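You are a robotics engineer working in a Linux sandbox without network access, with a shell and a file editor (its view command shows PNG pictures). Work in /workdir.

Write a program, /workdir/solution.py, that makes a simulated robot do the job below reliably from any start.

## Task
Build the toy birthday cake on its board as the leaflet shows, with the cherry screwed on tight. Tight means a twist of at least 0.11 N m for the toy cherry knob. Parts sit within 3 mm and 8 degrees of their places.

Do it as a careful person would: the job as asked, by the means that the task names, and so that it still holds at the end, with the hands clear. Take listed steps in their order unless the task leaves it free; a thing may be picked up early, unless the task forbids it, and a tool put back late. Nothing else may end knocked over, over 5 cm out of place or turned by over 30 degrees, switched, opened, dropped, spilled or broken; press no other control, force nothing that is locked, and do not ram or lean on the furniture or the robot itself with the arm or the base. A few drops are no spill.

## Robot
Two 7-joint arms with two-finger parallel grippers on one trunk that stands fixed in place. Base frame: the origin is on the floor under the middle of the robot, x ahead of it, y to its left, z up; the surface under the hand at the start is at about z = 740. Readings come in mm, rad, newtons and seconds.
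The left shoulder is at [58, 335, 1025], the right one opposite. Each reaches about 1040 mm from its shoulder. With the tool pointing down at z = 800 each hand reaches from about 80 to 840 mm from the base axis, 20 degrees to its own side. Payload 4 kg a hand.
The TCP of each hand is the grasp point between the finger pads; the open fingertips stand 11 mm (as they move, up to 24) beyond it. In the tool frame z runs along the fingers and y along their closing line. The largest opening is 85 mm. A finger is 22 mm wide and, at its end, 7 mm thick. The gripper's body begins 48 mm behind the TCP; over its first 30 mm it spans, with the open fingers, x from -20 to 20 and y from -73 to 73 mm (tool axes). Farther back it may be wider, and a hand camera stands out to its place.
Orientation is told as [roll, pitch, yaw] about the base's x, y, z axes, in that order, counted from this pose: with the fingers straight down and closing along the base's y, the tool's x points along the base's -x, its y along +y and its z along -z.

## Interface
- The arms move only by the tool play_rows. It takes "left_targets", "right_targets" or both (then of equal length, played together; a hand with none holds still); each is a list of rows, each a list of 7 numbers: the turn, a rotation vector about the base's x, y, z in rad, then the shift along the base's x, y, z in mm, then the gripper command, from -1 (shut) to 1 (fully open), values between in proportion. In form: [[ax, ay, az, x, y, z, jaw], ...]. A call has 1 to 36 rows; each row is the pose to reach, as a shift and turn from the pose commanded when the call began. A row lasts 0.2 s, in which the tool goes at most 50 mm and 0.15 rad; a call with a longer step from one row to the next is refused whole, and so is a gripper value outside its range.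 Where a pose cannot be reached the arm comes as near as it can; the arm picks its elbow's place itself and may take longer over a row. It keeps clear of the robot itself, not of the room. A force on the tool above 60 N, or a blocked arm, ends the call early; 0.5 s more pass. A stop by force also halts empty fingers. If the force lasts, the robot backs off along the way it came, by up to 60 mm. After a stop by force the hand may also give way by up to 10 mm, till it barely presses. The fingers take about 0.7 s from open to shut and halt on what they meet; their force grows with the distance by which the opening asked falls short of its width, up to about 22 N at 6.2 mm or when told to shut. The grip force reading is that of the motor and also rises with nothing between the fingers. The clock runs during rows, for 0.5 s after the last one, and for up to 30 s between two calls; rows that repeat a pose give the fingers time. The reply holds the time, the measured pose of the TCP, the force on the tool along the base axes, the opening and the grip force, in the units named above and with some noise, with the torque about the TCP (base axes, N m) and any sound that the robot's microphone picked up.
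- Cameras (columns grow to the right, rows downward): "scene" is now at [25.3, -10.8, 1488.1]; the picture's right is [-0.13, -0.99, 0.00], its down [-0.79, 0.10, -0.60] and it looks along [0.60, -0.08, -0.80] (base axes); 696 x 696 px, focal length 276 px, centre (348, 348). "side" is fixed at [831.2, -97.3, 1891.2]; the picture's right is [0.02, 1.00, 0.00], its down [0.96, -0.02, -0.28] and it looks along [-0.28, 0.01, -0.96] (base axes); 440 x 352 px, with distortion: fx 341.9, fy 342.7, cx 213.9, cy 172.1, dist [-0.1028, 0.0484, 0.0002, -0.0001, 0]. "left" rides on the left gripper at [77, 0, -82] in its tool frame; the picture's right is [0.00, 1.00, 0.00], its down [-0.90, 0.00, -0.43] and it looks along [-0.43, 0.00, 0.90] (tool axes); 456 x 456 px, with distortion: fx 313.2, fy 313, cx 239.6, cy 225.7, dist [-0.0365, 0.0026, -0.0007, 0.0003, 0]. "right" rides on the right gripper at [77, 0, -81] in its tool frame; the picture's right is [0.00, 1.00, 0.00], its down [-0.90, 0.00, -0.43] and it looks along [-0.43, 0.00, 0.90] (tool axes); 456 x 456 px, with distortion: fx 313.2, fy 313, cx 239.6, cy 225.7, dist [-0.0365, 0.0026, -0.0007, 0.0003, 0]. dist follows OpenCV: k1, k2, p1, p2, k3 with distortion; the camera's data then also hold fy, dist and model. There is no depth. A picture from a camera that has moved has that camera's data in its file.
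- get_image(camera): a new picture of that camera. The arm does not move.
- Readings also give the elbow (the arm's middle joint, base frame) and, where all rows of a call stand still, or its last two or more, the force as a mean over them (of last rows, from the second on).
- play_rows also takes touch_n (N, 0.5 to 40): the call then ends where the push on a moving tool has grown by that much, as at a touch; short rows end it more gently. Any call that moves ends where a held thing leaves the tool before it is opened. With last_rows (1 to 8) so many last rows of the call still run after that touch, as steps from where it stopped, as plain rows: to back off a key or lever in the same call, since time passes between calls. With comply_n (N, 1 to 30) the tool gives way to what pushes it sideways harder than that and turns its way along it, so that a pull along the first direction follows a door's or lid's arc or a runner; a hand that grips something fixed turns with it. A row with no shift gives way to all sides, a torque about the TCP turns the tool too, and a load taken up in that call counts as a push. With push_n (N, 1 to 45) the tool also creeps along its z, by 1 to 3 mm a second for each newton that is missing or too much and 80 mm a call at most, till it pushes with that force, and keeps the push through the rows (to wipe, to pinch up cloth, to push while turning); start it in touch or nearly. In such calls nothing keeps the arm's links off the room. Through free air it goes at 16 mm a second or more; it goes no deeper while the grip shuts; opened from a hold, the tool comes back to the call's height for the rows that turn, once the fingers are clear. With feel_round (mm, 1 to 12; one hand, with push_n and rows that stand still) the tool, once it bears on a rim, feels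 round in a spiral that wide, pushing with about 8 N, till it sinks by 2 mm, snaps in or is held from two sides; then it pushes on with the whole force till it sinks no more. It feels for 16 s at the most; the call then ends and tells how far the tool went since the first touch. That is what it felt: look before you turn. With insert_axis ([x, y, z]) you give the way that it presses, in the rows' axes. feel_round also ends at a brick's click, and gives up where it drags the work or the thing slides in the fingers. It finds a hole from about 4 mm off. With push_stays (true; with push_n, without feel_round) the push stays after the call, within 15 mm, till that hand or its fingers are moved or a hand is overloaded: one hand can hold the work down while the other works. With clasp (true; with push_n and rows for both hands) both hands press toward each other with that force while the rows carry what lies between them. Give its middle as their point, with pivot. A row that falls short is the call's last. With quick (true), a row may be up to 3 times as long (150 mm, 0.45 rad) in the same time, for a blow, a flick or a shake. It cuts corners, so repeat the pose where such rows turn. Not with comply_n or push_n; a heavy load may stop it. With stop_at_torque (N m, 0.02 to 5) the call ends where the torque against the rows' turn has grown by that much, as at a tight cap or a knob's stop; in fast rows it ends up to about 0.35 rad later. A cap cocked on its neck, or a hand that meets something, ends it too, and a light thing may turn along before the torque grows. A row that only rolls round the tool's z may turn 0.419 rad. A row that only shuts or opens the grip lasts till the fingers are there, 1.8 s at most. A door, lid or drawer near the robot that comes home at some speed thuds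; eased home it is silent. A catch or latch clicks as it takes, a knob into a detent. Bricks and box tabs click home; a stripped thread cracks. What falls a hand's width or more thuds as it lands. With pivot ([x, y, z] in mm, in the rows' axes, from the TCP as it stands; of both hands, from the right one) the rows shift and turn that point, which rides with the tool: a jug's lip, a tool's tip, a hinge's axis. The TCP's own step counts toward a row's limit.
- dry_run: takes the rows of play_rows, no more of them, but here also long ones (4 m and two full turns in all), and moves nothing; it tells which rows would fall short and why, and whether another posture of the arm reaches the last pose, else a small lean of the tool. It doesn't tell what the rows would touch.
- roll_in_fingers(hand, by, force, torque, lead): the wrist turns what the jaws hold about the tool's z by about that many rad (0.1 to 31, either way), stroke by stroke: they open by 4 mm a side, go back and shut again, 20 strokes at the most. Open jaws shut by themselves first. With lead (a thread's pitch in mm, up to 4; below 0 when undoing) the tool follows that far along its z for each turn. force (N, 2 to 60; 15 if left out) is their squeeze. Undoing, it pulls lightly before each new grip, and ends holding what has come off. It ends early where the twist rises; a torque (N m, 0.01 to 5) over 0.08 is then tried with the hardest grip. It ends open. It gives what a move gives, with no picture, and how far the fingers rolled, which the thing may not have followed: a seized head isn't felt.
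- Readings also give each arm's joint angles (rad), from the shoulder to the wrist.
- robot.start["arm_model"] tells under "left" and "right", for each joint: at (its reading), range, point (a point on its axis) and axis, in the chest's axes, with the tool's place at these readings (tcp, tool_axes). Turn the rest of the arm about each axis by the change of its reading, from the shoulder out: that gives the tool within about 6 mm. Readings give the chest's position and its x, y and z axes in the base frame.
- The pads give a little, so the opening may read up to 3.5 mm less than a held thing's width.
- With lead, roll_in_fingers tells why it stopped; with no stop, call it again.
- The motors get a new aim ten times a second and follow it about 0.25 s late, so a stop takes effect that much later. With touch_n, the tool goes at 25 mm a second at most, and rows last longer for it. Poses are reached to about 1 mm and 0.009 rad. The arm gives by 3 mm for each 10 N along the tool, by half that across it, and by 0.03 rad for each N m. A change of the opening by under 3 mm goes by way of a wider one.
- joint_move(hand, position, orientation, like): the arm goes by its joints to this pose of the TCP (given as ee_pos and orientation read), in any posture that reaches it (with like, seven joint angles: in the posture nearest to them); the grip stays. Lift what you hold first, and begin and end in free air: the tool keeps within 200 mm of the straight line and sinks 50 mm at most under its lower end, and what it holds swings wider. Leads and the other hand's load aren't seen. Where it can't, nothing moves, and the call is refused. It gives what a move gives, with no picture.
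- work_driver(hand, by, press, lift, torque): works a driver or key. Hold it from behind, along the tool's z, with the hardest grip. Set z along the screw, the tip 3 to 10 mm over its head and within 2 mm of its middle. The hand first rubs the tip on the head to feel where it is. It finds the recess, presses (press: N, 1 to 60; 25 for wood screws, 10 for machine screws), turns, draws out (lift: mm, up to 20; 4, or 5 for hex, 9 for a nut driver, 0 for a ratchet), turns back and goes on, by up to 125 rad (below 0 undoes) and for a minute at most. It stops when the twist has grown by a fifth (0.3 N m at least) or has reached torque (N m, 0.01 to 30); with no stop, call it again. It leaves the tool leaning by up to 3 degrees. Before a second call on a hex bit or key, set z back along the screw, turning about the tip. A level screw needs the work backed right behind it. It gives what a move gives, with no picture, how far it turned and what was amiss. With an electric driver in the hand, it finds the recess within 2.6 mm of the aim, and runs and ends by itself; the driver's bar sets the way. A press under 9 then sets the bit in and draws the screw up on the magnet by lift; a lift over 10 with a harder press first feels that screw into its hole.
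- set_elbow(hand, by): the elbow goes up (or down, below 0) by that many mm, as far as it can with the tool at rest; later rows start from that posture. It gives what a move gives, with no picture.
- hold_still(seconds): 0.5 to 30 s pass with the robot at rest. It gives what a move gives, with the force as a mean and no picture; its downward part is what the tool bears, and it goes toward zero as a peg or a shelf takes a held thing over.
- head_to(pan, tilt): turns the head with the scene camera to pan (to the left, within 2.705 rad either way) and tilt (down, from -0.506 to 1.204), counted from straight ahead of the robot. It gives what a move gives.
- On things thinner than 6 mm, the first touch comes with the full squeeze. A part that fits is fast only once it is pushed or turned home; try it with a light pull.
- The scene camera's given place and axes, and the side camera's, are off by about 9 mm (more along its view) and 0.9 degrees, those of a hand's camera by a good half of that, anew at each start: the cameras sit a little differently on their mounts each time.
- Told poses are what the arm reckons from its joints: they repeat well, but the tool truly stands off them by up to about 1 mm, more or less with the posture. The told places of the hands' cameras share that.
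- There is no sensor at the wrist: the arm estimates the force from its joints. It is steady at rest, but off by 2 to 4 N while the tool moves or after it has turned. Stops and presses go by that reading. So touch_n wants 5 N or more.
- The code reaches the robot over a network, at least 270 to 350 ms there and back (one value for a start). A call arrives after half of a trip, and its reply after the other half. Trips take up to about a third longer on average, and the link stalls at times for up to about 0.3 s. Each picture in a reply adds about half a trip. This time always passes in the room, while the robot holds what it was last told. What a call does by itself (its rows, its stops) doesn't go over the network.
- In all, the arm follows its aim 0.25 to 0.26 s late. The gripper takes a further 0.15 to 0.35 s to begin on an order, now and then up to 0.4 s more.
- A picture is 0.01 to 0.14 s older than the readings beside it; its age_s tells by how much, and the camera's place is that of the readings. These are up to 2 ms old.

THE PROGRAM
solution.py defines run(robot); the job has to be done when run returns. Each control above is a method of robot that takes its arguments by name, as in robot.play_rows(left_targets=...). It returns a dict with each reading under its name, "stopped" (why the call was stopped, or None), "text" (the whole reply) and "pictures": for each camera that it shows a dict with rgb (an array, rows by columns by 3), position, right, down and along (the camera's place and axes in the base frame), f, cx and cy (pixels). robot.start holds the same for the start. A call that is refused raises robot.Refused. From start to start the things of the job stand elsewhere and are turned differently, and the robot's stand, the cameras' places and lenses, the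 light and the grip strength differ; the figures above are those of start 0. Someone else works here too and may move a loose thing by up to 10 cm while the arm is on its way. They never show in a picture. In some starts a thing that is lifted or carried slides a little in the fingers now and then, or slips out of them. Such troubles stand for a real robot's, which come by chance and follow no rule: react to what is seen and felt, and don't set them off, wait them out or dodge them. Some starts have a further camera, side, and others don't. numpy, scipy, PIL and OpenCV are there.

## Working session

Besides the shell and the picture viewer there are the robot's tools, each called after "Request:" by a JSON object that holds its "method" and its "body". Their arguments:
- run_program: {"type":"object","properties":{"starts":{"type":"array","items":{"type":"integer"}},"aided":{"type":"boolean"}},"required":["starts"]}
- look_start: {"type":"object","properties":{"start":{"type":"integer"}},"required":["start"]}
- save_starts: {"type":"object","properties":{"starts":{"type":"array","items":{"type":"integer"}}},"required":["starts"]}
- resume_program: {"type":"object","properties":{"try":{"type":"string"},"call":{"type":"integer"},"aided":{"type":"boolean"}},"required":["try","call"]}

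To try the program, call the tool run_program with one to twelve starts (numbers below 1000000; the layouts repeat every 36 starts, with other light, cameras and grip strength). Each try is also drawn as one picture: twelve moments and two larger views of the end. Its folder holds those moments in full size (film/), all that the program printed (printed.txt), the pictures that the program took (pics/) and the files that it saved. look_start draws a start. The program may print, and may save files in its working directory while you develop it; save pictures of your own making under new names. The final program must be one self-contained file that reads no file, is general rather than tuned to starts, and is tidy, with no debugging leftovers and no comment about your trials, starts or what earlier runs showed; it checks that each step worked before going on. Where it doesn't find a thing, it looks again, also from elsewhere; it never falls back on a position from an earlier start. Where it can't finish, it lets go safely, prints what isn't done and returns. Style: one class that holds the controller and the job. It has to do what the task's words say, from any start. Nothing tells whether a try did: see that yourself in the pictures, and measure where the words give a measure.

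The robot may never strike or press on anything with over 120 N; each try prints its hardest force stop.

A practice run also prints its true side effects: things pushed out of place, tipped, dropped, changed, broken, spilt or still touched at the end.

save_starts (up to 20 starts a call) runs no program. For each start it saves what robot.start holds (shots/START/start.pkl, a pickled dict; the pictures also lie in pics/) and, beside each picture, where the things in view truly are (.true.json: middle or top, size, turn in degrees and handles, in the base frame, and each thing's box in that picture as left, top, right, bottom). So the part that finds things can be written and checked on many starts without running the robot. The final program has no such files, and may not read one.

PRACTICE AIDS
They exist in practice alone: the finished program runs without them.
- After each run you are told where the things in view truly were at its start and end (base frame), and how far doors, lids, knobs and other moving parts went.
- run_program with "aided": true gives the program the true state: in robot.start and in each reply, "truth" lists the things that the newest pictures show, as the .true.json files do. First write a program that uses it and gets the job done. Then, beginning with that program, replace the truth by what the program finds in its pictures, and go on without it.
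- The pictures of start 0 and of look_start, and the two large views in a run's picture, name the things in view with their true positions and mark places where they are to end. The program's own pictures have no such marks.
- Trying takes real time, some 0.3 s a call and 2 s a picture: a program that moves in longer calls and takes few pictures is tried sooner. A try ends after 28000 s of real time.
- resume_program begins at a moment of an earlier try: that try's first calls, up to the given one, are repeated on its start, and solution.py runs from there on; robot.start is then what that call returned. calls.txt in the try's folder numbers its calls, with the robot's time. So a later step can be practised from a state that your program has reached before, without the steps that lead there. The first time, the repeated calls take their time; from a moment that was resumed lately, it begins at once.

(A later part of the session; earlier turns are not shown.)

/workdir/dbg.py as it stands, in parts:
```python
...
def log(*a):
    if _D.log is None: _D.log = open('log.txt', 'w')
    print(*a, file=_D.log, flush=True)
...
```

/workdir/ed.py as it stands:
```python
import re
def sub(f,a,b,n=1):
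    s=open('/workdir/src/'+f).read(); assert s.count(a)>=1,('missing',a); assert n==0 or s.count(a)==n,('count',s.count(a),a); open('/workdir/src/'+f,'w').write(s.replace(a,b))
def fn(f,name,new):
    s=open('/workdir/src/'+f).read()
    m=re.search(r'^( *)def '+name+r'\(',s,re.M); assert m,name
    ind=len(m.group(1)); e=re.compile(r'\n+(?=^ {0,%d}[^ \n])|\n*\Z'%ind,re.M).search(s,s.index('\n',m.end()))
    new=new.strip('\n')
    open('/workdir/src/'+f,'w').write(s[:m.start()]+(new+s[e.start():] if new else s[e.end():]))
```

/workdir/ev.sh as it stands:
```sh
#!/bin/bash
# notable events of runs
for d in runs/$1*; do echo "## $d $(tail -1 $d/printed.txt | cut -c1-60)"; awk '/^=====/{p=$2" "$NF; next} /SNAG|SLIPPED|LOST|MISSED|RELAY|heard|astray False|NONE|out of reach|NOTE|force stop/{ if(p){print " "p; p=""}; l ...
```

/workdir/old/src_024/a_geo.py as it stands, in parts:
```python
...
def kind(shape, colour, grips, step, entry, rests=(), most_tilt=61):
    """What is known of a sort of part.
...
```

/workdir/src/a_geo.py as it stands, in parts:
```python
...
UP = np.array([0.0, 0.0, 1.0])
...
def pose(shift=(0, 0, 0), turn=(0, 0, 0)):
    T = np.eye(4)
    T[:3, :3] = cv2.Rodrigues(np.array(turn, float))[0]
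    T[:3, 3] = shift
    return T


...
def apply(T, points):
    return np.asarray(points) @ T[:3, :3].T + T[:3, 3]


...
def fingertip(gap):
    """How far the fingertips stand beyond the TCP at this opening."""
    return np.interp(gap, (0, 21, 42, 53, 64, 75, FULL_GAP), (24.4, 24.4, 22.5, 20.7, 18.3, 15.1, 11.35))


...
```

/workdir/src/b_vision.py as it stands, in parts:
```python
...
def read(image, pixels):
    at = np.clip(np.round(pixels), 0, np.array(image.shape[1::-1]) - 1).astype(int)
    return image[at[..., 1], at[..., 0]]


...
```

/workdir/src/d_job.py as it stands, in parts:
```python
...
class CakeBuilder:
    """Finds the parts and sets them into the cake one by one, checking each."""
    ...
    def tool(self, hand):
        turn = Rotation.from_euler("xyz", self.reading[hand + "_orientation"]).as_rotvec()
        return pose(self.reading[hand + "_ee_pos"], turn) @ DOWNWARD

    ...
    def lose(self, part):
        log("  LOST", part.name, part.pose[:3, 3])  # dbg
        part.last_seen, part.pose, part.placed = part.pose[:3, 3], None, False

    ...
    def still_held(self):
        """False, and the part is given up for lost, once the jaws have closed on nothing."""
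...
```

```bash
cd /workdir && sed -n 295,532p src/d_job.py
```

```text
        if T is not None and kind.shape is SLICE and upside_down(views, kind, T):
            T = T @ TURNED_OVER
        if T is not None and kind.shape is CHERRY:
            T = stem_turned(views, kind, T)
        log("  NOTE review", views[0].name, *["%.2f %s lean %d |" % (f, T[:3, 3].round(1), lean_of(T) / DEG) for f, T in ranked[1:] if T is not None], T is not None and int(lean_of(T) / DEG))  # dbg
        [dbg_draw(view, "review", part, T, (kind.shape, T)) for view in views if T is not None]  # dbg
        dbg_guard()  # dbg
        return sureness, T

    def leads(self, part, afresh):
        """The spots at which a lost part may be: where it was, what a scan shows, and the board.

        afresh: tell all the loose parts apart anew, since it may have been taken for another.
        """
        if part.last_seen is not None:
            yield part.last_seen
        hands = sorted(SIDE, key=lambda hand: hand != self.working)
        for group in [hands] if afresh else zip(hands):
            views = [view for hand in group for view in self.scan(hand, 70 if afresh else -70)]
            for other in self.loose() if afresh else ():
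                self.lose(other)
            self.recognise(views)
            if part.pose is not None:
                spot, part.pose = part.pose[:3, 3], None
                yield spot
        yield self.board[:3, 3]

    def search(self, part):
        """Finds a part that is not where it was thought to be."""
        print(f"Looking for the {part.name}.")
        best = (0, None)
        for afresh in (False, True):
            for spot in self.leads(part, afresh):
                best = max(best, self.review(spot, part), key=first)
                if best[0] > CERTAIN - 0.1:
                    break
            if best[0] > SURE:
                break
        part.pose, part.reviewed = best[1], True
        if part.pose is None:
            raise RuntimeError(f"the {part.name} was not found")

    def confirm(self, part, view):
        """Checks the loose parts in a view. True if this one, and all round it, are where they were."""
        missed = self.missed_in([view], part)
        if missed:
            missed[0].pose = self.review(missed[0].last_seen, missed[0])[1]
            return False
        kind, others = part.kind, self.known(part)
        guesses = [part.pose] + [slid(view, kind.shape, part.pose, reach, others)[1]
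                                 for reach in ((10, 35) if lean_of(part.pose) > 45 * DEG else (10,))]
        found = max((sighting([view], kind, T, resting_doubt(kind, T), others, (5, 4, 3, 2, 2))
                     for T in guesses), key=support_of)
        log("  confirm", view.name, "sup %.2f bel %.2f seen %.2f" % (found.support, found.belief, found.seen), (found.pose - part.pose)[:3, 3])  # dbg
        dbg_draw(view, "confirm", part, part.pose, (part.kind.shape, found.pose))  # dbg
        if found.support * (1 - found.empty) < (DOUBTFUL if part.reviewed else SURE):
            self.lose(part)
            return False
        turned = stem_turned([view], kind, found.pose, 0.04) if kind.shape is CHERRY else found.pose
        if turned[:3, 2] @ found.pose[:3, 2] < 0.85:
            log("  NOTE cherry turned", int(lean_of(turned) / DEG))  # dbg
            part.pose = turned
            return False
        part.pose, part.reviewed = found.pose, False
        return True

    def cake(self):
        """The pegs and the slices on the board as one shape, and the things that may hide it."""
        slices = [part for part in self.parts if part.placed and part.kind.shape is SLICE]
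        return sum((slice_shape(part.seat) for part in slices), PEGS), self.known(*slices)[1:]

    def board_in(self, view):
        """The board's pose as a view shows it, or None if it has been moved away."""
        marks, others = self.cake()
        doubt = doubts(0.5, 0.5, 0.15, 0, 0, 0.1)
        same, shifted = (fit([view], PLATE + marks, T, doubt, others, (3, 3, 2, 2))
                         for T in (self.board, slid(view, PLATE + marks, self.board, 12, others)[1]))
        log("  board", view.name, *["sup %.2f seen %.2f %s" % (f.support, f.seen, (f.pose - self.board)[:3, 3].round(1)) for f in (same, shifted)])  # dbg
        found = shifted if shifted.support > same.support + 0.1 else same
        if found.support < DOUBTFUL or apart(found.pose, self.board) > 3:
            return None
        self.board = nudged(self.board, (0.3, 0.3, 0) * (found.pose - self.board)[:3, 3])
        return found.pose

    def refind_board(self):
        """Finds the board anew, with all that is built on it."""
        views, marks = self.overlook(self.board[:3, 3], 360, (-1, 1)), self.cake()[0]
        _, T = slid(views[0], PLATE[:1], self.board, 130)
        T = fit(views, PLATE, T, doubts(3, 3, 0.1, 0, 0, 0)).pose
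        same, moved = (fit(views, PLATE + marks, guess, doubts(3, 3, 0.1, 0, 0, 2))
                       for guess in (self.board, turned_to(views, T, marks)))
        found = moved if moved.support > same.support + 0.02 else same
        log("  NOTE board", *["%.2f %s %.1f" % (f.support, f.pose[:3, 3].round(1), yaw_of(f.pose) / DEG) for f in (same, moved)])  # dbg
        if found.support > DOUBTFUL:
            for part in self.parts:
                if part.placed:
                    part.pose = found.pose @ inv(self.board) @ part.pose
            self.board = found.pose

    # ------------------------------------------------------------ taking a part

    def next_part(self):
        return next((part for part in self.parts if not part.placed), None)

    def install(self, part):
        log("=====", part.name, self.reading["clock"])  # dbg
        dbg_state(self)  # dbg
        for _ in range(16):
            if part.pose is None:
                self.search(part)
            if self.at_home(part):
                part.placed = self.make_fast(part)
                if part.placed:
                    return
                self.lose(part)
                self.refind_board()
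                continue
            taking, stopover = self.plan(part)
            if taking is None:
                print(f"The {part.name} seems to lie out of reach.")
                self.lose(part)
            elif not self.take(part, taking):
                continue
            elif stopover is not None:
                self.put_aside(stopover)
            elif self.insert(part):
                self.check_seat(part, taking.hand)
        raise RuntimeError(f"the {part.name} could not be made fast in its place")

    def free_spots(self, part):
        """A few spots with room round them where both hands can work."""
        spots = self.bare[(self.bare[:, 0] > 370) & (self.bare[:, 0] < 640)]
        room = cKDTree(self.obstacles(part)[:, :2]).query(spots[:, :2])[0]
        worth, chosen = np.minimum(room, 85) - 0.07 * abs(spots[:, 1]), []
        for spot in spots[np.argsort(-worth)[:400]]:
            if len(chosen) < 4 and all(norm(spot - other) > 90 for other in chosen):
                chosen.append(np.r_[spot[:2], self.table])
        return chosen

    def plan(self, part):
        """How to take a part (None if it can't be), and where to put it for a new grasp if need be."""
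        kind, obstacles = part.kind, self.obstacles(part)
        takings = grasps(kind, part.pose, self.floor(part), obstacles, False)
        for taking, miss in product(takings, part.misses):
            taking.cost += 5 * (taking.grip is miss.grip and abs(taking.tool[:, 1] @ miss.tool[:, 1]) > 0.8)
        settings = grasps(kind, self.goal(part), self.table, obstacles, True)
        plans = [(*cheapest(takings, settings), None)]
        upright = lean_of(part.pose) < 45 * DEG
        for rest in kind.rests[:1] if upright else kind.rests + [TIPPED] * (kind.shape is CHERRY):
            # A part that stands on its pin falls over easily.
            bother = 12 if kind.entry == PIN and not lean_of(rest) else 6
            if min(plans, key=first)[0] < bother + (1 if upright else 6):
                continue
            yaws = np.arange(0, 6.28 if lean_of(rest) else kind.step or DEG, 40 * DEG)
            for spot, yaw in product(self.free_spots(part), yaws):
                stopover = spin(yaw, spot) @ rest
                there = grasps(kind, stopover, self.table, obstacles, False)
                cost, taking = cheapest(takings, there)
                onward = min(cheapest(there, settings)[0], 16 * lean_of(rest) or np.inf)
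                plans.append((cost + bother + onward, taking, stopover))
        _, taking, stopover = min(plans, key=first)
        cost = _  # dbg
        if taking is None: return None, None  # dbg
        log("  plan %.1f (direct %.1f)" % (cost, plans[0][0]), taking.key[:2], round(taking.key[2] / DEG), part.pose[:3, 3], "pick %.1f" % taking.cost, "" if stopover is None else ("RELAY", stopover[:3, 3], round(lean_of(stopover) / DEG)))  # dbg
        return taking, stopover

    def floor(self, part):
        """The height of what a loose part lies on."""
        return max(self.table, apply(part.pose, part.kind.cloud)[:, 2].min() - 1)

    def hover(self, hand, T):
        """The lowest pose over T at which the jaws can open wide for a look."""
        obstacles = near(self.obstacles(), T[:3, 3], 250)
        ways = [within_reach(hand, nudged(T, lift * approach_of(T))) for lift in range(50, 160, 15)]
        return next((P for P in ways if hand_clearance(P, FULL_GAP, obstacles) > 10), ways[-1])

    def take(self, part, taking):
        """Looks at a part afresh, grips it and lifts it. True if it is in the hand."""
        hand, width, planned = taking.hand, taking.grip.width, part.pose
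        self.travel(hand, self.hover(hand, taking.tool), FULL_GAP)
        if not self.confirm(part, self.look(hand)):
            return False
        T = part.pose @ inv(planned) @ taking.tool
        T = raised(T, max(self.floor(part) + 1.5 - pad_bottom(T, width), 0))
        above = nudged(T, 50 * approach_of(T))
        self.opening[hand] = width + ROUND_PART
        self.play(hand, [self.aim[hand]] + glide(hand, self.aim[hand], above, 20))
        if self.move(hand, T, 5, touch_n=8) or norm((self.tool(hand) - T)[:3, 3]) < 3.5:
            self.set_jaws(hand, width - SQUEEZE)
            if -(5 if taking.grip.places else 7) < self.gap(hand) - width < 3:
                held = inv(self.tool(hand)) @ part.pose
                held[1, 3] = (inv(T) @ part.pose)[1, 3]
                self.hold, part.felt_amiss = Record(hand=hand, part=part, width=width, pose=held), False
                self.play(hand, glide(hand, self.aim[hand], raised(self.aim[hand], 18), 6)
                          + glide(hand, raised(self.aim[hand], 18), raised(T, 50), 16))
                if not self.still_held():
                    part.misses.append(taking)
                return self.hold is not None
            self.set_jaws(hand, width + ROUND_PART)
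        log("  MISSED")  # dbg
        part.misses.append(taking)
        self.move(hand, above)
        self.lose(part)
        return False

    def still_held(self):
        """False, and the part is given up for lost, once the jaws have closed on nothing."""
        hold = self.hold
        if hold and self.reading["stopped"]:
            self.reading = self.robot.hold_still(seconds=0.5)
        if hold and self.gap(hold.hand) < hold.width - 9:
            hold.part.pose, self.hold = self.tool(hold.hand) @ hold.pose, None
            print(f"The {hold.part.name} slipped out of the fingers.")
            log("  DROPPED")  # dbg
            self.lose(hold.part)
        return self.hold is not None

    def gauge_hold(self, view):
        """Updates from a view how the part sits in the fingers. False if that is left in doubt."""
        hold = self.hold
        shape, T = hold.part.kind.shape, view.tool @ hold.pose
        grip = view.tool @ pose((0, 0, fingertip(hold.width) - 8))
        grip[:3, 2] = approach_of(grip)
        grip[:3, 0] = np.cross(grip[:3, 1], grip[:3, 2])
        firm = fit([view], shape, T, doubts(0.8, 0.3, 0.2, 0, 0.3, 1), grip=grip)
        moves, guesses = lattice((6, 0, 16), 0.7), []
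        for pitch in np.arange(-30, 31, 5) * DEG:
            turned = nudged(T, turn=pitch * grip[:3, 1], about=grip[:3, 3])
            fits = slide(view, outline(view, shape, turned, held=True), moves @ grip[:3, :3].T)
            fits *= 1 - 0.04 * abs(moves[:, 0]) - 0.2 * abs(pitch)
            guesses.append((fits.max(), nudged(turned, grip[:3, :3] @ moves[fits.argmax()])))
        starts = [firm.pose] + [guess for _, guess in sorted(guesses, key=first)[-3:]]
        slipped = max((fit([view], shape, start, doubts(0.5, 0.3, 3, 0, 3, 1), grip=grip)
                       for start in starts), key=support_of)
        found = slipped if slipped.support > firm.support + (0.06 if shape is SLICE else 0.15) else firm
        log("  hold", view.name, *["%.2f %s %.1f" % (f.support, (inv(grip) @ f.pose @ inv(T) @ grip)[:3, 3].round(1), turn_between(T, f.pose) @ grip[:3, 1] / DEG) for f in (firm, slipped)], "SLIPPED" * (found is slipped))  # dbg
        dbg_draw(view, "hold", hold.part, T, (shape, found.pose), (PLATE + PEGS, self.board))  # dbg
        hold.pose = inv(view.tool) @ found.pose
```

```bash
cd /workdir && cat src/a_geo.py
```

```text
"""Builds the toy birthday cake on its board, in the leaflet's order.

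Lengths are in mm and angles in rad. A pose is a 4 x 4 matrix in the base frame. A part's own
frame has its origin at the foot of its axis (of its hole, for a slice) and its z upward.
"""
from contextlib import suppress
from itertools import product
from operator import attrgetter, itemgetter
from types import SimpleNamespace as Record

import cv2
import numpy as np
from numpy.linalg import inv, norm
from scipy import ndimage
from scipy.optimize import linear_sum_assignment
from scipy.spatial import cKDTree
from scipy.spatial.transform import Rotation
from scipy.special import expit

DEG = np.pi / 180
UP = np.array([0.0, 0.0, 1.0])
first, support_of = itemgetter(0), attrgetter("support")


# ---------------------------------------------------------------- poses

def unit(v):
    return v / np.maximum(norm(v, axis=-1, keepdims=True), 1e-12)


def wrap(angle, period=2 * np.pi):
    return (angle + period / 2) % period - period / 2


def pose(shift=(0, 0, 0), turn=(0, 0, 0)):
    T = np.eye(4)
    T[:3, :3] = cv2.Rodrigues(np.array(turn, float))[0]
    T[:3, 3] = shift
    return T


def spin(yaw, shift=(0, 0, 0)):
    return pose(shift, (0, 0, yaw))


def nudged(T, shift=(0, 0, 0), turn=(0, 0, 0), about=None):
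    """T turned about a point (its origin if none is given) and shifted, in base axes."""
    about = T[:3, 3] if about is None else about
    return pose(about + shift, turn) @ pose(-about) @ T


def raised(T, height):
    return nudged(T, height * UP)


def apply(T, points):
    return np.asarray(points) @ T[:3, :3].T + T[:3, 3]


def turn_between(A, B):
    return Rotation.from_matrix(B[:3, :3] @ A[:3, :3].T).as_rotvec()


def yaw_of(T):
    return np.arctan2(T[1, 0] - T[0, 1], T[0, 0] + T[1, 1])


def lean_of(T):
    return np.arccos(np.clip(T[2, 2], -1, 1))


def apart(A, B):
    """The level distance between two poses."""
    return norm(A[:2, 3] - B[:2, 3])


# ---------------------------------------------------------------- shapes

def circle(radius, z, count=32, at=(0, 0)):
    a = np.arange(count) * 2 * np.pi / count
    return np.c_[at[0] + radius * np.cos(a), at[1] + radius * np.sin(a), np.full(count, z)]


def solid(rings, creases=()):
    """A convex body through a stack of rings, with points along its edges.

    The rings named in creases show as edges even inside the silhouette.
    """
    def flat(*arrays):
        return np.concatenate([a.reshape(-1, 3) for a in arrays])

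    corners = np.array(rings, float)
    following = np.roll(corners, -1, 1)
    sides = unit(np.cross(following[1:] - corners[:-1], corners[1:] - following[:-1]))
    lid = np.broadcast_to(unit(np.cross(corners[0], following[0]).sum(0)), corners[:1].shape)
    faces = np.concatenate([-lid if len(sides) else lid, sides, lid])
    crease = np.zeros(corners.shape[:2], bool)
    crease[list(creases)] = True
    starts = flat(corners, corners[:-1])
    along = flat(following, corners[1:]) - starts
    counts = np.maximum(1, np.round(norm(along, axis=1) / 2)).astype(int)
    edge = np.repeat(np.arange(len(starts)), counts)
    share = (np.arange(len(edge)) - (np.cumsum(counts) - counts)[edge] + 0.5) / counts[edge]
    normals = flat(sides, -UP, UP)
    return Record(
        corners=flat(corners), points=starts[edge] + share[:, None] * along[edge],
        steps=(along / counts[:, None])[edge], normals=normals, opaque=len(sides) > 0,
        offsets=(normals * flat(corners[:-1], corners[0, 0], corners[-1, 0])).sum(1),
        faces=np.stack([flat(faces[:-1], sides), flat(faces[1:], np.roll(sides, 1, 1))])[:, edge],
        crease=np.r_[crease.ravel(), np.zeros(sides.size // 3, bool)][edge])


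def lathe(profile, creases=(), count=32, at=(0, 0)):
    return solid([circle(radius, z, count, at) for radius, z in profile], creases)


def rim(radius, z, count=24):
    """A circle on an upper face, such as the mouth of a hole."""
    return lathe([(radius, z)], [0], count)


PEG_CIRCLE = 53.0
BOARD_TOP = 30.0
BOARD_RADIUS = 115.0
TIER, STRIPE = 36.0, 14.3
PEG, PIN = 12.0, 14.0
STUD_TOP = 106.0
THREAD, PITCH = 6.8, 1.2
TIGHT = 0.11
RACK_FLOOR, RACK_TOP = 6.0, 22.0
SLOTS = [spin(k * 60 * DEG) @ pose((PEG_CIRCLE, 0, BOARD_TOP)) for k in range(6)]


def slice_shape(T):
    arc = np.linspace(-29.4, 29.4, 13) * DEG
    plan = np.r_[[[26.6, 14.4], [26.6, -14.4]], 76.3 * np.c_[np.cos(arc), np.sin(arc)]]
    rings = [apply(T, np.c_[plan - [PEG_CIRCLE, 0], np.full(len(plan), z)]) for z in (0, TIER)]
    mouths = circle(5, TIER, 24), circle(5, 0, 24)[::-1]
    return [solid(rings, [0, 1])] + [solid([apply(T, mouth)], [0]) for mouth in mouths]


def disc_shape(height):
    return [lathe([(27, 0), (28, 1), (28, height - 1.5), (26.5, height)], count=60), rim(8, height)]


CORE = [solid([apply(spin(30 * DEG), circle(28.9, z, 6)) for z in (0, TIER)], [1]),
        lathe([(7, TIER), (7, 92), (5, 94)], count=24),
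        lathe([(4, 94), (4, 104.7), (2.7, STUD_TOP)], count=20)]
CHERRY = [lathe([(10, 0), (13.1, 5), (14.9, 12), (13.6, 19), (9.9, 24), (6, 25)], count=40),
          lathe([(1.3, 25), (1.3, 32)], count=8)]
BERRY = [lathe([(9.3, PIN), (11, 15.2), (11.1, 21), (10.8, 25.5), (9.9, 29.2), (7.4, 36.2), (1.9, 41.9)]),
         lathe([(2.4, 0.8), (3.9, 2.2), (3.9, PIN)], count=16)]
CANDLE = [lathe([(6.5, PIN), (6.5, 56)], count=24),
          lathe([(2, 56), (4.5, 61.6), (0.5, 74.5)], count=16)]
PLATE = [lathe([(BOARD_RADIUS, 14.3), (BOARD_RADIUS, 26.5), (111, 30.3)], [2], 120),
         rim(77.55, 33, 120), rim(87.25, 33.4, 120)]
PEGS = [lathe([(3.9, BOARD_TOP), (3.9, 40.3), (2.4, 41.8)], count=16, at=slot[:2, 3])
        for slot in SLOTS]


def new_kind(shape, colour, grips, step, entry, rests=(), most_tilt=61):
    """What is known of a sort of part.

    step: the turn after which it is alike again (0 if round); entry: how far it slides home;
    rests: the poses in which it can lie on the table, besides upright.
    """
    corners = np.concatenate([s.corners for s in shape])
    rests = [np.eye(4)] + [raised(T, -apply(T, corners)[:, 2].min()) for T in rests]
    return Record(shape=shape, colour=colour, grips=grips, step=step * DEG, entry=entry, rests=rests,
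                  most_tilt=most_tilt * DEG, cloud=cloud_of(shape), height=corners[:, 2].max(),
                  radius=norm(corners[:, :2], axis=1).max(),
                  middle=np.array([0, 0, np.mean(shape[0].corners[[0, -1], 2])]))


def pinch(width, height, cost=0.0, line=None, places=True):
    """A way to hold a part.

    line: for flat sides, a pose in the part whose x is the closing line; height: of the fingertips,
    over that pose or the part's foot; places: whether the part can be set into the cake so.
    """
    return Record(width=width, height=height, cost=cost, places=places, flat=line is not None,
                  frame=np.eye(4) if line is None else line)


def endwise(width, middle, lean):
    """A way to lift a part by its two ends where it lies at this lean."""
    return pinch(width, -8, 5, pose(middle * UP) @ fallen(-lean), False)


def fallen(degrees):
    return pose(turn=(0, degrees * DEG, 0))


def cloud_of(shape, spacing=5.0):
    """Points spread over a shape, for telling how near the hand comes to it."""
    points = np.concatenate([s.corners for s in shape] + [s.points for s in shape] + [np.zeros((1, 3))])
    return points[np.unique(np.round(points / spacing), axis=0, return_index=True)[1]]


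BOARD_CLOUD = cloud_of(PLATE + PEGS + [rim(100, BOARD_TOP), rim(BOARD_RADIUS, 5)])
SLICE = slice_shape(np.eye(4))
TURNED_OVER = pose(TIER * UP, (np.pi, 0, 0))
SLICE_GRIPS = [pinch(50, 14, 0, pose((-1.55, 0, 0))), pinch(50, 21, 0.5, pose((-1.55, 0, 0))),
               pinch(65, 12, 1.5, spin(120 * DEG, (-2.8, -9.35, 0)), False),
               pinch(65, 12, 1.5, spin(60 * DEG, (-2.8, 9.35, 0)), False),
               pinch(TIER, -12, 1, pose((0, 0, TIER / 2), (0, np.pi / 2, 0)), False)]
SLICE_RESTS = [pose(turn=(-side * 90 * DEG, 0, 0)) @ spin(-side * 30 * DEG) for side in (1, -1)]
SLICE_RESTS += [fallen(90), fallen(-90), fallen(180)]
# Let go at this lean, the cherry rocks upright by itself.
TIPPED = pose(3.5 * UP, (0, 20 * DEG, 0))
KINDS = {
    "chocolate slice": new_kind(SLICE, "brown", SLICE_GRIPS, 360, PEG, SLICE_RESTS),
    "pink slice": new_kind(SLICE, "pink", SLICE_GRIPS, 360, TIER, SLICE_RESTS),
    "core": new_kind(CORE, "white", [pinch(14, 62)], 60, TIER, [fallen(90)]),
    "sponge disc": new_kind(disc_shape(14), "yellow", [pinch(56, 3), pinch(56, 6, 0.5)], 0, 70),
    "jam disc": new_kind(disc_shape(9), "red", [pinch(56, 1.5)], 0, 56),
    "cream disc": new_kind(disc_shape(9), "white", [pinch(56, 1.5)], 0, 47),
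    "icing disc": new_kind(disc_shape(12), "pink", [pinch(56, 2)], 0, 24),
    "cherry": new_kind(CHERRY, "red", [pinch(30, 3), endwise(30, 13, 110)], 0, 8, [fallen(110)], 1),
    "berry": new_kind(BERRY, "red", [pinch(22, 16), endwise(42, 21, 100)], 0, PIN, [fallen(100)]),
    "candle": new_kind(CANDLE, "blue", [pinch(13, 32), pinch(13, 42, 0.5), endwise(74, 37, 90)], 0, PIN,
                       [fallen(90)]),
}


# ---------------------------------------------------------------- the arms and hands

SIDE = {"left": 1, "right": -1}
DOWNWARD = np.diag([-1.0, 1.0, -1.0, 1.0])
UPPER_ARM, FOREARM, WRIST_TO_TCP = 420.8, 314.3, 309.5
REACH = 727.0
WORK_X, WORK_Y = (240, 1000), 700
FULL_GAP = 85.2
ROUND_PART, LET_GO, SQUEEZE = 14.0, 9.0, 13.0
# Offsets across and along the closing line at which a part that snags is tried in turn.
FEELING = [(0, 0), (1.3, 0), (-1.3, 0), (0, 1.3), (0, -1.3), (2.8, 0), (-2.8, 0), (4.4, 0), (-4.4, 0)]
MOUNT = pose((77, 0, -81.8), (0, -0.4447, 0)) @ spin(90 * DEG)


def tool_pose(position, yaw, tilt=0.0):
    """The tool pointing down, then leant about its closing line (above 0: the camera sinks)."""
    return spin(yaw, position) @ pose(turn=(0, -tilt, 0)) @ DOWNWARD


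PARKED = {hand: tool_pose((330, 450 * side, 1050), np.pi) for hand, side in SIDE.items()}
# The views of the left half of the table: x and y looked at, the tool's yaw and tilt, the distance.
SCAN = [(730, 300, 70, 5, 400), (480, 100, 130, -15, 400), (750, 170, 180, -25, 410),
        (740, 430, 200, -25, 410), (480, 380, 200, -10, 410)]


def viewpoint(target, distance, yaw, tilt):
    """The tool pose at which its camera looks at the target from that far."""
    T = tool_pose((0, 0, 0), yaw, tilt)
    return nudged(T, target - apply(T @ MOUNT, (0, 0, distance)))


def wrist_of(hand, T):
    """From the shoulder to the wrist."""
    return T[:3, 3] - WRIST_TO_TCP * T[:3, 2] - (60, 330 * SIDE[hand], 1025)


def bearing(hand, point):
    return np.arctan2(point[1] - 330 * SIDE[hand], point[0] - 60)


def posture(hand, T):
    """The joint angles, nearly, that give this tool pose with the elbow straight up."""
    wrist = wrist_of(hand, T)
    length, swing = norm(wrist), np.arctan2(wrist[1], wrist[0])
    bend = (length ** 2 - UPPER_ARM ** 2 - FOREARM ** 2) / (2 * UPPER_ARM * FOREARM)
    elbow = np.arccos(np.clip(bend, -1, 1))
    lift = np.arccos(wrist[2] / length) - np.arctan2(FOREARM * np.sin(elbow),
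                                                     UPPER_ARM + FOREARM * np.cos(elbow))
    M = pose(turn=(0, -lift - elbow, 0)) @ spin(-swing) @ T
    side = SIDE[hand]
    return np.array([-side * swing, lift, 0, elbow, side * np.arctan2(M[1, 2], M[0, 2]),
                     lean_of(M), side * np.arctan2(-M[2, 1], M[2, 0])])


def strain(hand, T):
    """0 for an easy pose, rising toward the arm's limits, and infinite beyond them."""
    q = posture(hand, T)
    used = np.array([(norm(wrist_of(hand, T)) - REACH) / 40, (q[3] - 2.4) / 0.2,
                     (abs(q[4]) - 1.5) / 0.5, (0.25 - q[5]) / 0.25, (q[5] - 1.95) / 0.2,
                     (abs(q[6]) - 2.9) / 0.3]) + 1
    return np.inf if used.max() > 1 else float((np.maximum(used, 0) ** 2).sum())


def within_reach(hand, T):
    """T, drawn level toward the shoulder as far as the arm's length asks."""
    wrist = wrist_of(hand, T)
    excess = norm(wrist[:2]) - np.sqrt(max(REACH ** 2 - wrist[2] ** 2, 0)) + 0.01
    return nudged(T, -max(excess, 0) * unit(wrist * (1, 1, 0)))


def fingertip(gap):
    """How far the fingertips stand beyond the TCP at this opening."""
    return np.interp(gap, (0, 21, 42, 53, 64, 75, FULL_GAP), (24.4, 24.4, 22.5, 20.7, 18.3, 15.1, 11.35))


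def pads(gap):
    """The faces of the finger pads that a hand's camera sees."""
    inner, tip = gap / 2 + 0.2, fingertip(gap)
    profile = [(7.3, tip - 37.45), (11, tip - 37.45), (11, tip - 4.6), (9.65, tip - 1.4), (6.4, tip)]
    rubber = [(x, inner, z) for x, z in profile[1:]] + [(-x, inner, z) for x, z in profile[:0:-1]]
    metal = [[(x, inner + 6.62, z) for x, z in strip] + [(x, inner + 1.35, z) for x, z in strip[::-1]]
             for strip in (profile[:2], profile[1:4])]
    return [solid([np.multiply(face, (1, side, 1))[::side]], [0])
            for face in [rubber] + metal for side in (1, -1)]


def hand_boxes(gap):
    """Boxes round the hand's y > 0 half, from the pad back to the wrist and the cameras."""
    y, tip = gap / 2, fingertip(gap)
    return np.array([
        [(-11, y, tip - 38), (11, y + 7, tip)],
        [(-8, y + 6, tip - 32), (8, y + 16, tip - 5)],
        [(-20, y + 1, tip - 42), (20, y + 24, tip - 29)],
        [(-20, min(y, 25), tip - 62), (20, min(y + 45, 75), tip - 40)],
        [(-20, 0, -100), (20, 75, -48)],
        [(-45, 0, -330), (45, 45, -78)],
        [(20, 0, -125), (100, 24, -66)],
        [(20, 0, -210), (85, 50, -135)]], float)


def finger_shapes(gap):
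    """The corners of what a hand camera sees of its own hand."""
    boxes = hand_boxes(gap)[:5]
    boxes[2:, :, 0] *= np.array([0.7, 0.85, 1])[:, None]
    boxes[4, 1, 2] -= 7
    return [Record(corners=np.array(list(product(*box.T))) * (1, side, 1))
            for box in boxes for side in (1, -1)]


def hand_clearance(T, gap, points):
    """The least distance from the hand to the points; below 0 where one is inside it."""
    local = apply(inv(T), points)
    local[:, 1] = abs(local[:, 1])
    local = local[(local[:, 0] > -70) & (local[:, 0] < 125) & (local[:, 1] < 100) & (local[:, 2] < 50)]
    if not len(local):
        return 25.0
    boxes = hand_boxes(gap)
    beyond = np.maximum(boxes[:, None, 0] - local, local - boxes[:, None, 1])
    return min(25.0, (norm(np.maximum(beyond, 0), axis=2) + np.minimum(beyond.max(2), 0)).min())


def hand_bottom(T, gap):
    """The height of the hand's lowest point behind the fingers."""
    corners = [c for low, high in hand_boxes(gap)[2:] for c in product(*zip(low, high))]
    return apply(T, np.r_[corners, np.multiply(corners, (1, -1, 1))])[:, 2].min()
```

```bash
cd /workdir && cat dbg.py; cat build.sh; cat resume.txt; cat drops.json; awk '$0 ~ /48[0-9]\.|49[0-9]\./' runs/030_start108/calls.txt | head -20
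```

```text
import pickle as _pickle, time as _time
np.set_printoptions(suppress=True, precision=1, linewidth=200)
_D = Record(log=None, n=0, states=0, t=_time.time())
def log(*a):
    if _D.log is None: _D.log = open('log.txt', 'w')
    print(*a, file=_D.log, flush=True)
def dbg_move(s, hand, n, options):
    r = s.reading; aim, tool = s.aim[hand], s.tool(hand)
    extra = [x for x in r['text'].split('\n') if not x.startswith(('left_', 'right_', 'clock', 'chest', 'head', 'left joints', 'right joints', 'stops so far'))]
    log('      .', r['clock'], hand[0], n, aim[:3, 3], 'e', (tool - aim)[:3, 3], 'F', np.array(r[hand + '_ft_force']), 'Tz', r[hand + '_ft_torque'][2], 'gap', r[hand + '_finger_gap'], 'f', r[hand + '_finger_force'], *options.values(), *['>> ' + x[:100] for x in extra])
def dbg_view(s, hand, v):
    _D.n += 1; v.name = 'p%d' % _D.n
    log('      pic', v.name, hand, s.gap(hand), s.offsets[hand][-1].round(2).tolist())
def dbg_draw(v, tag, part, guess, *items):
    _D.fits = getattr(_D, 'fits', []) + [(int(v.name[1:]), tag, part.name, guess, items[0][1], _D.states - 1)]
    _pickle.dump(_D.fits, open('fits.pkl', 'wb'))
    im = cv2.resize((255 * (np.clip(v.tone ** 2 - 10, 0, 255) / 255) ** .7).astype('u1')[..., ::-1], None, fx=2, fy=2, interpolation=cv2.INTER_CUBIC)
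    for sh, T in items:
        for p in outline(v, sh, T, held=True).pixels: cv2.circle(im, tuple(int(x) for x in (p + .5) * 2), 2, (0, 255, 0), -1)
    cv2.imwrite(v.name + '.jpg', im)
def dbg_state(s):
    _D.states += 1
    log('      state', _D.states, 'wall %d cpu %d MB %d' % (_time.time() - _D.t, _time.process_time(), __import__('resource').getrusage(0).ru_maxrss // 1024))
    idx = lambda p: [i for i, q in enumerate(s.parts) if q is p][0]
    d = {k: v for k, v in vars(s).items() if k not in ('robot', 'reading', 'parts', 'hold')}
    d['parts'] = [(p.pose, p.placed) for p in s.parts]; d['clock'] = s.reading['clock']
    _D.all = getattr(_D, 'all', []) + [_pickle.loads(_pickle.dumps(d))]
    for o in _D.all[1:]: o['clutter'], o['bare'] = _D.all[0]['clutter'], _D.all[0]['bare']
    _pickle.dump(_D.all, open('states.pkl', 'wb'))

def _resume(s):
    import os, json
    if s.reading['clock'] < 1: return False
    run, *undo = open('/workdir/resume.txt').read().split()
    d = min(_pickle.load(open(f'/workdir/runs/{run}/states.pkl', 'rb')), key=lambda d: abs(d['clock'] - s.reading['clock']))
    for p, (T, placed) in zip(s.parts, d.pop('parts')): p.pose, p.placed = T, placed
    for k in undo: s.parts[int(k)].placed = False
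    d.pop('clock'); vars(s).update(d); s.aim = {h: s.tool(h) for h in SIDE}; dbg_state(s)
    return True
_survey = CakeBuilder.survey
CakeBuilder.survey = lambda s: _resume(s) or _survey(s)

import os as _os, json as _json
_line_up = CakeBuilder.line_up
def _dropping(s, part):
    if not hasattr(_D, 'drops'):
        _D.rng = np.random.default_rng(int(abs(s.fix['left'][:3, 3]).sum() * 1e4) + int(_time.time()))
        cfg = _json.load(open('/workdir/drops.json')) if _os.path.exists('/workdir/drops.json') else {'p': [0] * 19, 'r': [0, 1]}
        _D.cfg = cfg; _D.drops = {i for i in range(19) if _D.rng.random() < cfg['p'][i]}
    i = [k for k, q in enumerate(s.parts) if q is part][0]
    if i in _D.drops:
        _D.drops.discard(i); hand = s.hold.hand; lift = part.kind.entry + 18
        T = raised(s.setting(s.goal(part), lift)[1], lift); path = s.route(hand, T); r = _D.rng.uniform(*_D.cfg['r'])
        path = [P for P in path if apart(P, T) > r] or path[:1]
        s.play(hand, glide(hand, s.aim[hand], path[0], 25) + path)
        if s.still_held():
            w = s.hold.width; s.set_jaws(hand, w + 4); s.set_jaws(hand, w - 13)
            log('  NOTE emulated drop at %d mm' % apart(path[-1], T), (s.tool(hand) @ s.hold.pose)[:3, 3])
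        if not s.still_held(): return None
    return _line_up(s, part)
CakeBuilder.line_up = _dropping
def dbg_guard():
    _D.rev = (_D.states, getattr(_D, 'rev', (0, 0))[1] * (getattr(_D, 'rev', (0, 0))[0] == _D.states) + 1)
    if _D.rev[1] > 11: raise RuntimeError('debug guard')
#!/bin/bash
cd /workdir
if [ "$1" = final ]; then cat src/*.py | grep -v '# dbg$' > solution.py; else cat src/*.py dbg.py > solution.py; fi
python3 -c "import solution" && wc -l solution.py
021_start16 13 14
{"p": [0.05,0.05,0.05,0.08,0.08,0.08,0.15,0.1,0.1,0.1,0.1,0.1,0.5,0.2,0.2,0.2,0.2,0.2,0.2], "r": [10, 150]}
217 480.5 s play_rows
218 481.0 s get_image
219 483.3 s play_rows
220 486.2 s play_rows
221 487.9 s play_rows
222 490.2 s play_rows
223 495.5 s play_rows
224 496.9 s play_rows
225 497.2 s get_image
226 499.8 s play_rows
620 1484.4 s play_rows
621 1486.4 s play_rows
622 1486.8 s get_image
623 1489.3 s play_rows
624 1492.1 s play_rows
625 1493.7 s play_rows
626 1495.7 s play_rows
627 1498.6 s play_rows
```

```bash
cd /workdir && mv drops.json drops.off && python3 - <<'EOF'
from ed import *
fn('d_job.py','still_held','''    def still_held(self):
        """False, and the part is given up for lost, once the jaws have closed on nothing."""
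        if not self.hold:
            return False
        if self.reading["stopped"]:
            self.reading = self.robot.hold_still(seconds=0.5)
        hold, gap = self.hold, self.gap(self.hold.hand)
        if gap < max(hold.width - 9, 4):
            hold.part.pose, self.hold = self.tool(hold.hand) @ hold.pose, None
            print(f"The {hold.part.name} slipped out of the fingers.")
            log("  DROPPED")  # dbg
            self.lose(hold.part)
        elif gap + 3.5 < hold.width < 15:
            # The core or a candle has slid down till the fingers hold it by its thin top.
            gripped = apply(inv(hold.pose), fingertip(gap) * UP)[2]
            hold.pose, hold.width = hold.pose @ pose((gripped + 12 - hold.part.kind.height) * UP), gap
            log("  NOTE held by its top", gap)  # dbg
        return self.hold is not None
''')
EOF
grep -n "def still_held" -A 22 src/d_job.py; grep -n "469.1" runs/030_start108/calls.txt
cat >> dbg.py <<'EOF'
_install = CakeBuilder.install
def _cut(s, part):
    if _os.path.exists('/workdir/cut.txt') and open('/workdir/cut.txt').read().strip() == part.name: raise RuntimeError('debug cut')
    return _install(s, part)
CakeBuilder.install = _cut
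EOF
echo "sponge disc" > cut.txt; echo 030_start108 > resume.txt; ./build.sh
./ev.sh 030_start101 | grep -v SLIPPED | cut -c1-200
```

```text
500:    def still_held(self):
501-        """False, and the part is given up for lost, once the jaws have closed on nothing."""
502-        if not self.hold:
503-            return False
504-        if self.reading["stopped"]:
505-            self.reading = self.robot.hold_still(seconds=0.5)
506-        hold, gap = self.hold, self.gap(self.hold.hand)
507-        if gap < max(hold.width - 9, 4):
508-            hold.part.pose, self.hold = self.tool(hold.hand) @ hold.pose, None
509-            print(f"The {hold.part.name} slipped out of the fingers.")
510-            log("  DROPPED")  # dbg
511-            self.lose(hold.part)
512-        elif gap + 3.5 < hold.width < 15:
513-            # The core or a candle has slid down till the fingers hold it by its thin top.
514-            gripped = apply(inv(hold.pose), fingertip(gap) * UP)[2]
515-            hold.pose, hold.width = hold.pose @ pose((gripped + 12 - hold.part.kind.height) * UP), gap
516-            log("  NOTE held by its top", gap)  # dbg
517-        return self.hold is not None
518-
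519-    def gauge_hold(self, view):
520-        """Updates from a view how the part sits in the fingers. False if that is left in doubt."""
521-        hold = self.hold
522-        shape, T = hold.part.kind.shape, view.tool @ hold.pose
213:213 469.1 s play_rows
1903 solution.py
## runs/030_start101 The cake is built and the cherry is tight.
 chocolate 134.1
  SNAG 7.7
 pink 281.8
  SNAG 10.0 11.8 9.5 10.2 9.8 35.6 5.1 4.4
  LOST pink slice [620.  -95.7 770. ]
  NOTE review p29 0.83 [618.4 -94.5 770. ] lean 0 | 0
 pink 402.4
  NOTE board 0.67 [ 618.4 -147.1  739.9] 30.7 0.69 [ 618.3 -146.8  739.9] 31.4
 sponge 537.3
  MISSED
  LOST sponge disc [ 608.2 -527.4  740. ]
  NOTE review p45 0.07 [ 618.6 -147.4  805.9] lean 0 | 0.77 [ 679.7 -588.9  740. ] lean 0 | 0
 sponge 698.3
  720.0 r 2 [ 659.3 -286.   911.8] >> heard: thud
  NOTE emulated drop at 144 mm [ 659.4 -285.7  888.6]
  LOST sponge disc [ 659.4 -285.7  888.6]
  NOTE review p58 0.32 [ 619.1 -147.1  838. ] lean 0 | 0.49 [ 660.6 -287.7  740. ] lean 0 | 0.72 [ 662.9 -288.6  747.4] lean 16 | 16
 cherry 816.4
  840.0 r 2 [ 583.9 -192.3  939.9] >> heard: thud
  NOTE emulated drop at 56 mm [ 584.  -191.9  912.6]
  LOST cherry [ 584.  -191.9  912.6]
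  found cherry NONE
  NOTE review p68 0.10 [ 618.4 -147.3  870.7] lean 0 | 0.73 [ 593.7 -186.8  824.8] lean 123 | 0
 berry 1180.3
  SNAG 13.4 13.0 13.6 13.3 13.5 12.4 13.6
  NOTE board 0.60 [ 618.5 -147.   739.8] 30.5 0.60 [ 618.5 -147.   739.8] 30.5
  SNAG 13.5 13.3 13.8 13.7 13.7 12.8 13.7
  NOTE board 0.61 [ 618.5 -147.   739.8] 30.4 0.61 [ 618.5 -147.   739.7] 30.4
  SNAG 13.4 13.2 13.4 13.3 13.6 9.5 10.4
  NOTE board 0.61 [ 618.8 -147.   739.7] 30.4 0.31 [ 622.6 -149.6  739.8] 33.4
  LOST berry [470.4  89.8 740. ]
  NOTE review p90 0.06 [ 572.4 -120.8  791.7] lean 0 | 0.49 [471.9  92.1 740. ] lean 0 | 0.45 [467.   88.4 737.2] lean 10 | 0.54 [471.9  92.1 740. ] l
  NOTE review p98 0.05 [ 572.5 -120.8  791.7] lean 0 | 0.47 [471.3  91.6 740. ] lean 0 | 0.42 [467.3  88.9 737.1] lean 9 | 0.50 [470.2  91.9 740. ] le
  NOTE review p106 0.00 [ 572.7 -120.9  791.7] lean 0 | 0.76 [471.8  92.5 740. ] lean 0 | 0
  SNAG 11.6 13.9
 berry 1609.3
  1630.3 r 2 [500.8 -69.9 960.2] >> heard: thud
  NOTE emulated drop at 175 mm [501.3 -70.3 920.9]
  LOST berry [501.3 -70.3 920.9]
  NOTE review p113 0.07 [ 619.  -199.7  791.7] lean 0 | 0.47 [500.7 -69.5 740. ] lean 0 | 0.56 [497.8 -72.  737. ] lean 9 | 0.66 [499.9 -69.6 740. ] l
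  SNAG 12.1 14.2
 candle 1721.6
  SNAG 11.9
```

```bash
cd /workdir && awk '/===== pink slice 281.8/,/===== pink slice 402.4/' runs/030_start101/log.txt | grep -v "^      \. " | cut -c1-200; awk '/===== berry 1180.3/,/===== berry 1609.3/' runs/030_start101/log.txt | grep -v "^      \. " | grep -v "pic p" | cut -c1-200; grep calibrated runs/030_start101/log.txt
```

```text
===== pink slice 281.8
      state 5 wall 370 cpu 24 MB 293
  plan 1.7 (direct 1.7) ('left', 0) 7 [636.7 237.7 740. ] pick 0.0 
      pic p26 left 84.8 [0.28, 0.01, 0.58]
  confirm p26 sup 0.95 bel 0.95 seen 1.00 [-0.5  0.5 -0.1]
  setting 1.8
      pic p27 left 50.1 [-0.17, -0.37, 0.13]
  hold p27 0.93 [ 0.3  0.1 -0.1] 0.5 0.93 [ 0.3  0.1 -0.2] 0.6 
  board p27 sup 0.63 seen 0.56 [ 0.5  0.4 -0.1] sup 0.76 seen 0.56 [ 1.6  0.8 -0.6]
  left 10.0 SNAG [0. 0.]
  left 11.8 SNAG [1.3 0. ]
  left 9.5 SNAG [-1.3  0. ]
  left 10.2 SNAG [0.  1.3]
  left 9.8 SNAG [ 0.  -1.3]
  left 35.6 SNAG [2.8 0. ]
  left 5.1 SNAG [-2.8  0. ]
  left 4.4 SNAG [-4.1  0. ]
  left 2.2  [-2.8  1.3]
      pic p28 left 85.1 [-0.22, -0.68, -0.08]
  seated p28 sup 0.26 bel 0.26 seen 0.75 [-0.7  0.3 -0. ] lean 0.0 | sup 0.32 bel 0.32 seen 0.81 [-1.3  1.2  1. ] lean 1.7 |
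  LOST pink slice [620.  -95.7 770. ]
      pic p29 left 85.1 [0.31, -0.57, 0.74]
      pic p30 left 85.1 [0.4, 0.23, 0.37]
      pic p31 left 85.1 [-0.18, 0.41, 0.31]
  NOTE review p29 0.83 [618.4 -94.5 770. ] lean 0 | 0
===== pink slice 402.4
===== berry 1180.3
      state 16 wall 1965 cpu 54 MB 293
  plan 0.0 (direct 0.0) ('right', 0) 0 [450.3 -77.6 740. ] pick 0.0 
  astray True [-0.57, 0.18, -0.93, -0.02, 0.56, 0.13, -0.49]
  confirm p78 sup 0.54 bel 0.53 seen 1.00 [ 0.1 -0.5 -0. ]
  setting 0.0
  hold p79 0.66 [-0.3 -0.1 -0. ] -0.0 0.86 [ 0.2 -0.1 -2.6] -11.6 SLIPPED
  board p79 sup 0.63 seen 0.61 [-0.2  0.  -0.2] sup 0.63 seen 0.61 [-0.2  0.  -0.2]
  setting 0.6
  astray True [0.5, 0.1, 0.86, 0.03, -0.6, 0.05, 0.49]
  hold p80 0.80 [-0.1 -0.  -0. ] 0.0 0.83 [ 0.3 -0.  -0.9] 2.9 
  board p80 sup 0.52 seen 0.63 [-0.1 -0.1 -0.6] sup 0.52 seen 0.63 [-0.1 -0.1 -0.6]
  left 13.4 SNAG [0.5 0. ]
  left 13.0 SNAG [1.8 0. ]
  left 13.6 SNAG [-0.8  0. ]
  left 13.3 SNAG [0.5 1.3]
  left 13.5 SNAG [ 0.5 -1.3]
  left 12.4 SNAG [3.3 0. ]
  left 13.6 SNAG [-2.3  0. ]
  NOTE board 0.60 [ 618.5 -147.   739.8] 30.5 0.60 [ 618.5 -147.   739.8] 30.5
  setting 0.4
  hold p83 0.79 [ 0. -0.  0.] 0.0 0.80 [ 1.8 -0.1 -3.7] 6.5 
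  board p83 sup 0.53 seen 0.63 [-0.2 -0.2 -0.7] sup 0.53 seen 0.63 [-0.2 -0.2 -0.7]
  left 13.5 SNAG [0.5 0. ]
  left 13.3 SNAG [1.8 0. ]
  left 13.8 SNAG [-0.8  0. ]
  left 13.7 SNAG [0.5 1.3]
  left 13.7 SNAG [ 0.5 -1.3]
  left 12.8 SNAG [3.3 0. ]
  left 13.7 SNAG [-2.3  0. ]
  NOTE board 0.61 [ 618.5 -147.   739.8] 30.4 0.61 [ 618.5 -147.   739.7] 30.4
  setting 0.4
  hold p86 0.82 [-0. -0.  0.] 0.0 0.81 [ 0.1 -0.  -0.3] 1.0 
  board p86 sup 0.54 seen 0.63 [-0.3 -0.3 -0.4] sup 0.54 seen 0.63 [-0.3 -0.3 -0.4]
  left 13.4 SNAG [0.5 0. ]
  left 13.2 SNAG [1.8 0. ]
  left 13.4 SNAG [-0.8  0. ]
  left 13.3 SNAG [0.5 1.3]
  left 13.6 SNAG [ 0.5 -1.3]
  left 9.5 SNAG [3.3 0. ]
  left 10.4 SNAG [4.6 0. ]
  NOTE board 0.61 [ 618.8 -147.   739.7] 30.4 0.31 [ 622.6 -149.6  739.8] 33.4
  hold p89 0.65 [ 0.1  0.  -0. ] 0.0 0.87 [-0.2  0.  -0.8] 7.8 SLIPPED
  LOST berry [470.4  89.8 740. ]
  found berry 0.45 3 [471.9  92.1 740. ] 0
  found berry 0.47 1 [471.9  92.1 740. ] 0
  NOTE review p90 0.06 [ 572.4 -120.8  791.7] lean 0 | 0.49 [471.9  92.1 740. ] lean 0 | 0.45 [467.   88.4 737.2] lean 10 | 0.54 [471.9  92.1 740. ] lean 0 | 0
  found berry 0.46 1 [471.8  93.6 740. ] 0
  found berry 0.43 3 [471.3  91.6 740. ] 0
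  found berry 0.42 1 [470.2  91.9 740. ] 0
  NOTE review p98 0.05 [ 572.5 -120.8  791.7] lean 0 | 0.47 [471.3  91.6 740. ] lean 0 | 0.42 [467.3  88.9 737.1] lean 9 | 0.50 [470.2  91.9 740. ] lean 0 | 0
  found berry 0.75 3 [471.6  92.  740. ] 0
  found berry 0.69 3 [471.8  92.5 740. ] 0
  NOTE review p106 0.00 [ 572.7 -120.9  791.7] lean 0 | 0.76 [471.8  92.5 740. ] lean 0 | 0
  plan 0.0 (direct 0.0) ('right', 0) 0 [471.8  92.5 740. ] pick 0.0 
  confirm p109 sup 0.59 bel 0.56 seen 1.00 [-1.7 -0.2 -0. ]
  setting 0.0
  hold p110 0.75 [-0.3  0.1 -0. ] -0.0 0.79 [-0.1  0.1  0.2] -3.9 
  board p110 sup 0.61 seen 0.61 [-0.7 -0.1  0.1] sup 0.62 seen 0.61 [-1.1 -0.1 -0.2]
  left 11.6 SNAG [0.5 0. ]
  left 13.9 SNAG [1.8 0. ]
  left 1.0  [-0.8  0. ]
  seated p111 sup 0.67 bel 0.67 seen 1.00 [-0.   0.2  0. ] lean 0.0 | sup 0.79 bel 0.79 seen 1.00 [-1.4  0.8  4.7] lean 2.3 |
  pressed 0.2 
===== berry 1609.3
calibrated left 0.7036255032777692 [ 620.6 -148.8  740. ] 30.238779279168792 [-1.6 -5.2  5.7] [-0.2 -0.1  0.2]
calibrated right 0.6797520977420648 [ 620.  -149.8  740. ] 29.82033682148974 [ 3.1 -1.  -8.3] [0.1 0.  0.1]
```

Request:
{"method": "resume_program", "body": {"try": "030_start108", "call": 213}}

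```text
start 108: the program ran to its end; ended at 595 s after 63 calls; force stops 0; side effects: none; picture: runs/031_start108/film.png
truly, at the start (base frame, mm): chocolate toy slice middle [489.0, 141.0, 758.0], turned 114.0 degrees; pink toy slice middle [411.0, -269.0, 758.0], turned 111.0 degrees; chocolate toy slice middle [664.0, 273.0, 758.0], turned -12.0 degrees; pink toy slice middle [550.0, -247.0, 758.0], turned 143.0 degrees; chocolate toy slice middle [603.0, 122.0, 758.0], turned 75.0 degrees; pink toy slice middle [570.0, 329.0, 758.0], turned -172.0 degrees; six-sided toy cake core middle [659.0, -561.0, 793.0], turned -180.0 degrees; toy sponge disc middle [613.0, -382.0, 747.0], turned -70.0 degrees; toy jam disc middle [570.0, -504.0, 744.0], turned 135.0 degrees; toy cream disc middle [822.0, -287.0, 744.0], turned 179.0 degrees; toy sponge disc middle [719.0, -300.0, 747.0], turned 15.0 degrees; toy icing disc middle [432.0, -365.0, 746.0], turned -148.0 degrees; toy berry middle [682.0, 134.0, 761.0], turned 109.0 degrees; toy candle middle [746.0, 274.0, 783.0], turned -89.0 degrees; toy berry middle [468.0, 275.0, 761.0], turned 0.0 degrees; toy candle middle [747.0, 194.0, 783.0], turned -89.0 degrees
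truly, at the end (base frame, mm): chocolate toy slice middle [665.0, -24.0, 788.0], turned 28.0 degrees; pink toy slice middle [620.0, 1.0, 788.0], turned 89.0 degrees; chocolate toy slice middle [575.0, -24.0, 788.0], turned 147.0 degrees; pink toy slice middle [576.0, -76.0, 788.0], turned -151.0 degrees; chocolate toy slice middle [620.0, -101.0, 788.0], turned -91.0 degrees; pink toy slice middle [665.0, -76.0, 788.0], turned -33.0 degrees; six-sided toy cake core middle [620.0, -50.0, 823.0], turned 148.0 degrees; toy sponge disc middle [613.0, -382.0, 747.0], turned -70.0 degrees; toy jam disc middle [570.0, -504.0, 744.0], turned 135.0 degrees; toy cream disc middle [822.0, -287.0, 744.0], turned 179.0 degrees; toy sponge disc middle [719.0, -300.0, 747.0], turned 15.0 degrees; toy icing disc middle [432.0, -365.0, 746.0], turned -148.0 degrees; toy berry middle [682.0, 134.0, 761.0], turned 109.0 degrees; toy candle middle [746.0, 274.0, 783.0], turned -89.0 degrees; toy berry middle [468.0, 275.0, 761.0], turned 0.0 degrees; toy candle middle [747.0, 194.0, 783.0], turned -89.0 degrees
Stopped: debug cut
Not done: sponge disc, jam disc, cream disc, sponge disc, icing disc, cherry, berry, berry, berry, candle, candle, candle
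```

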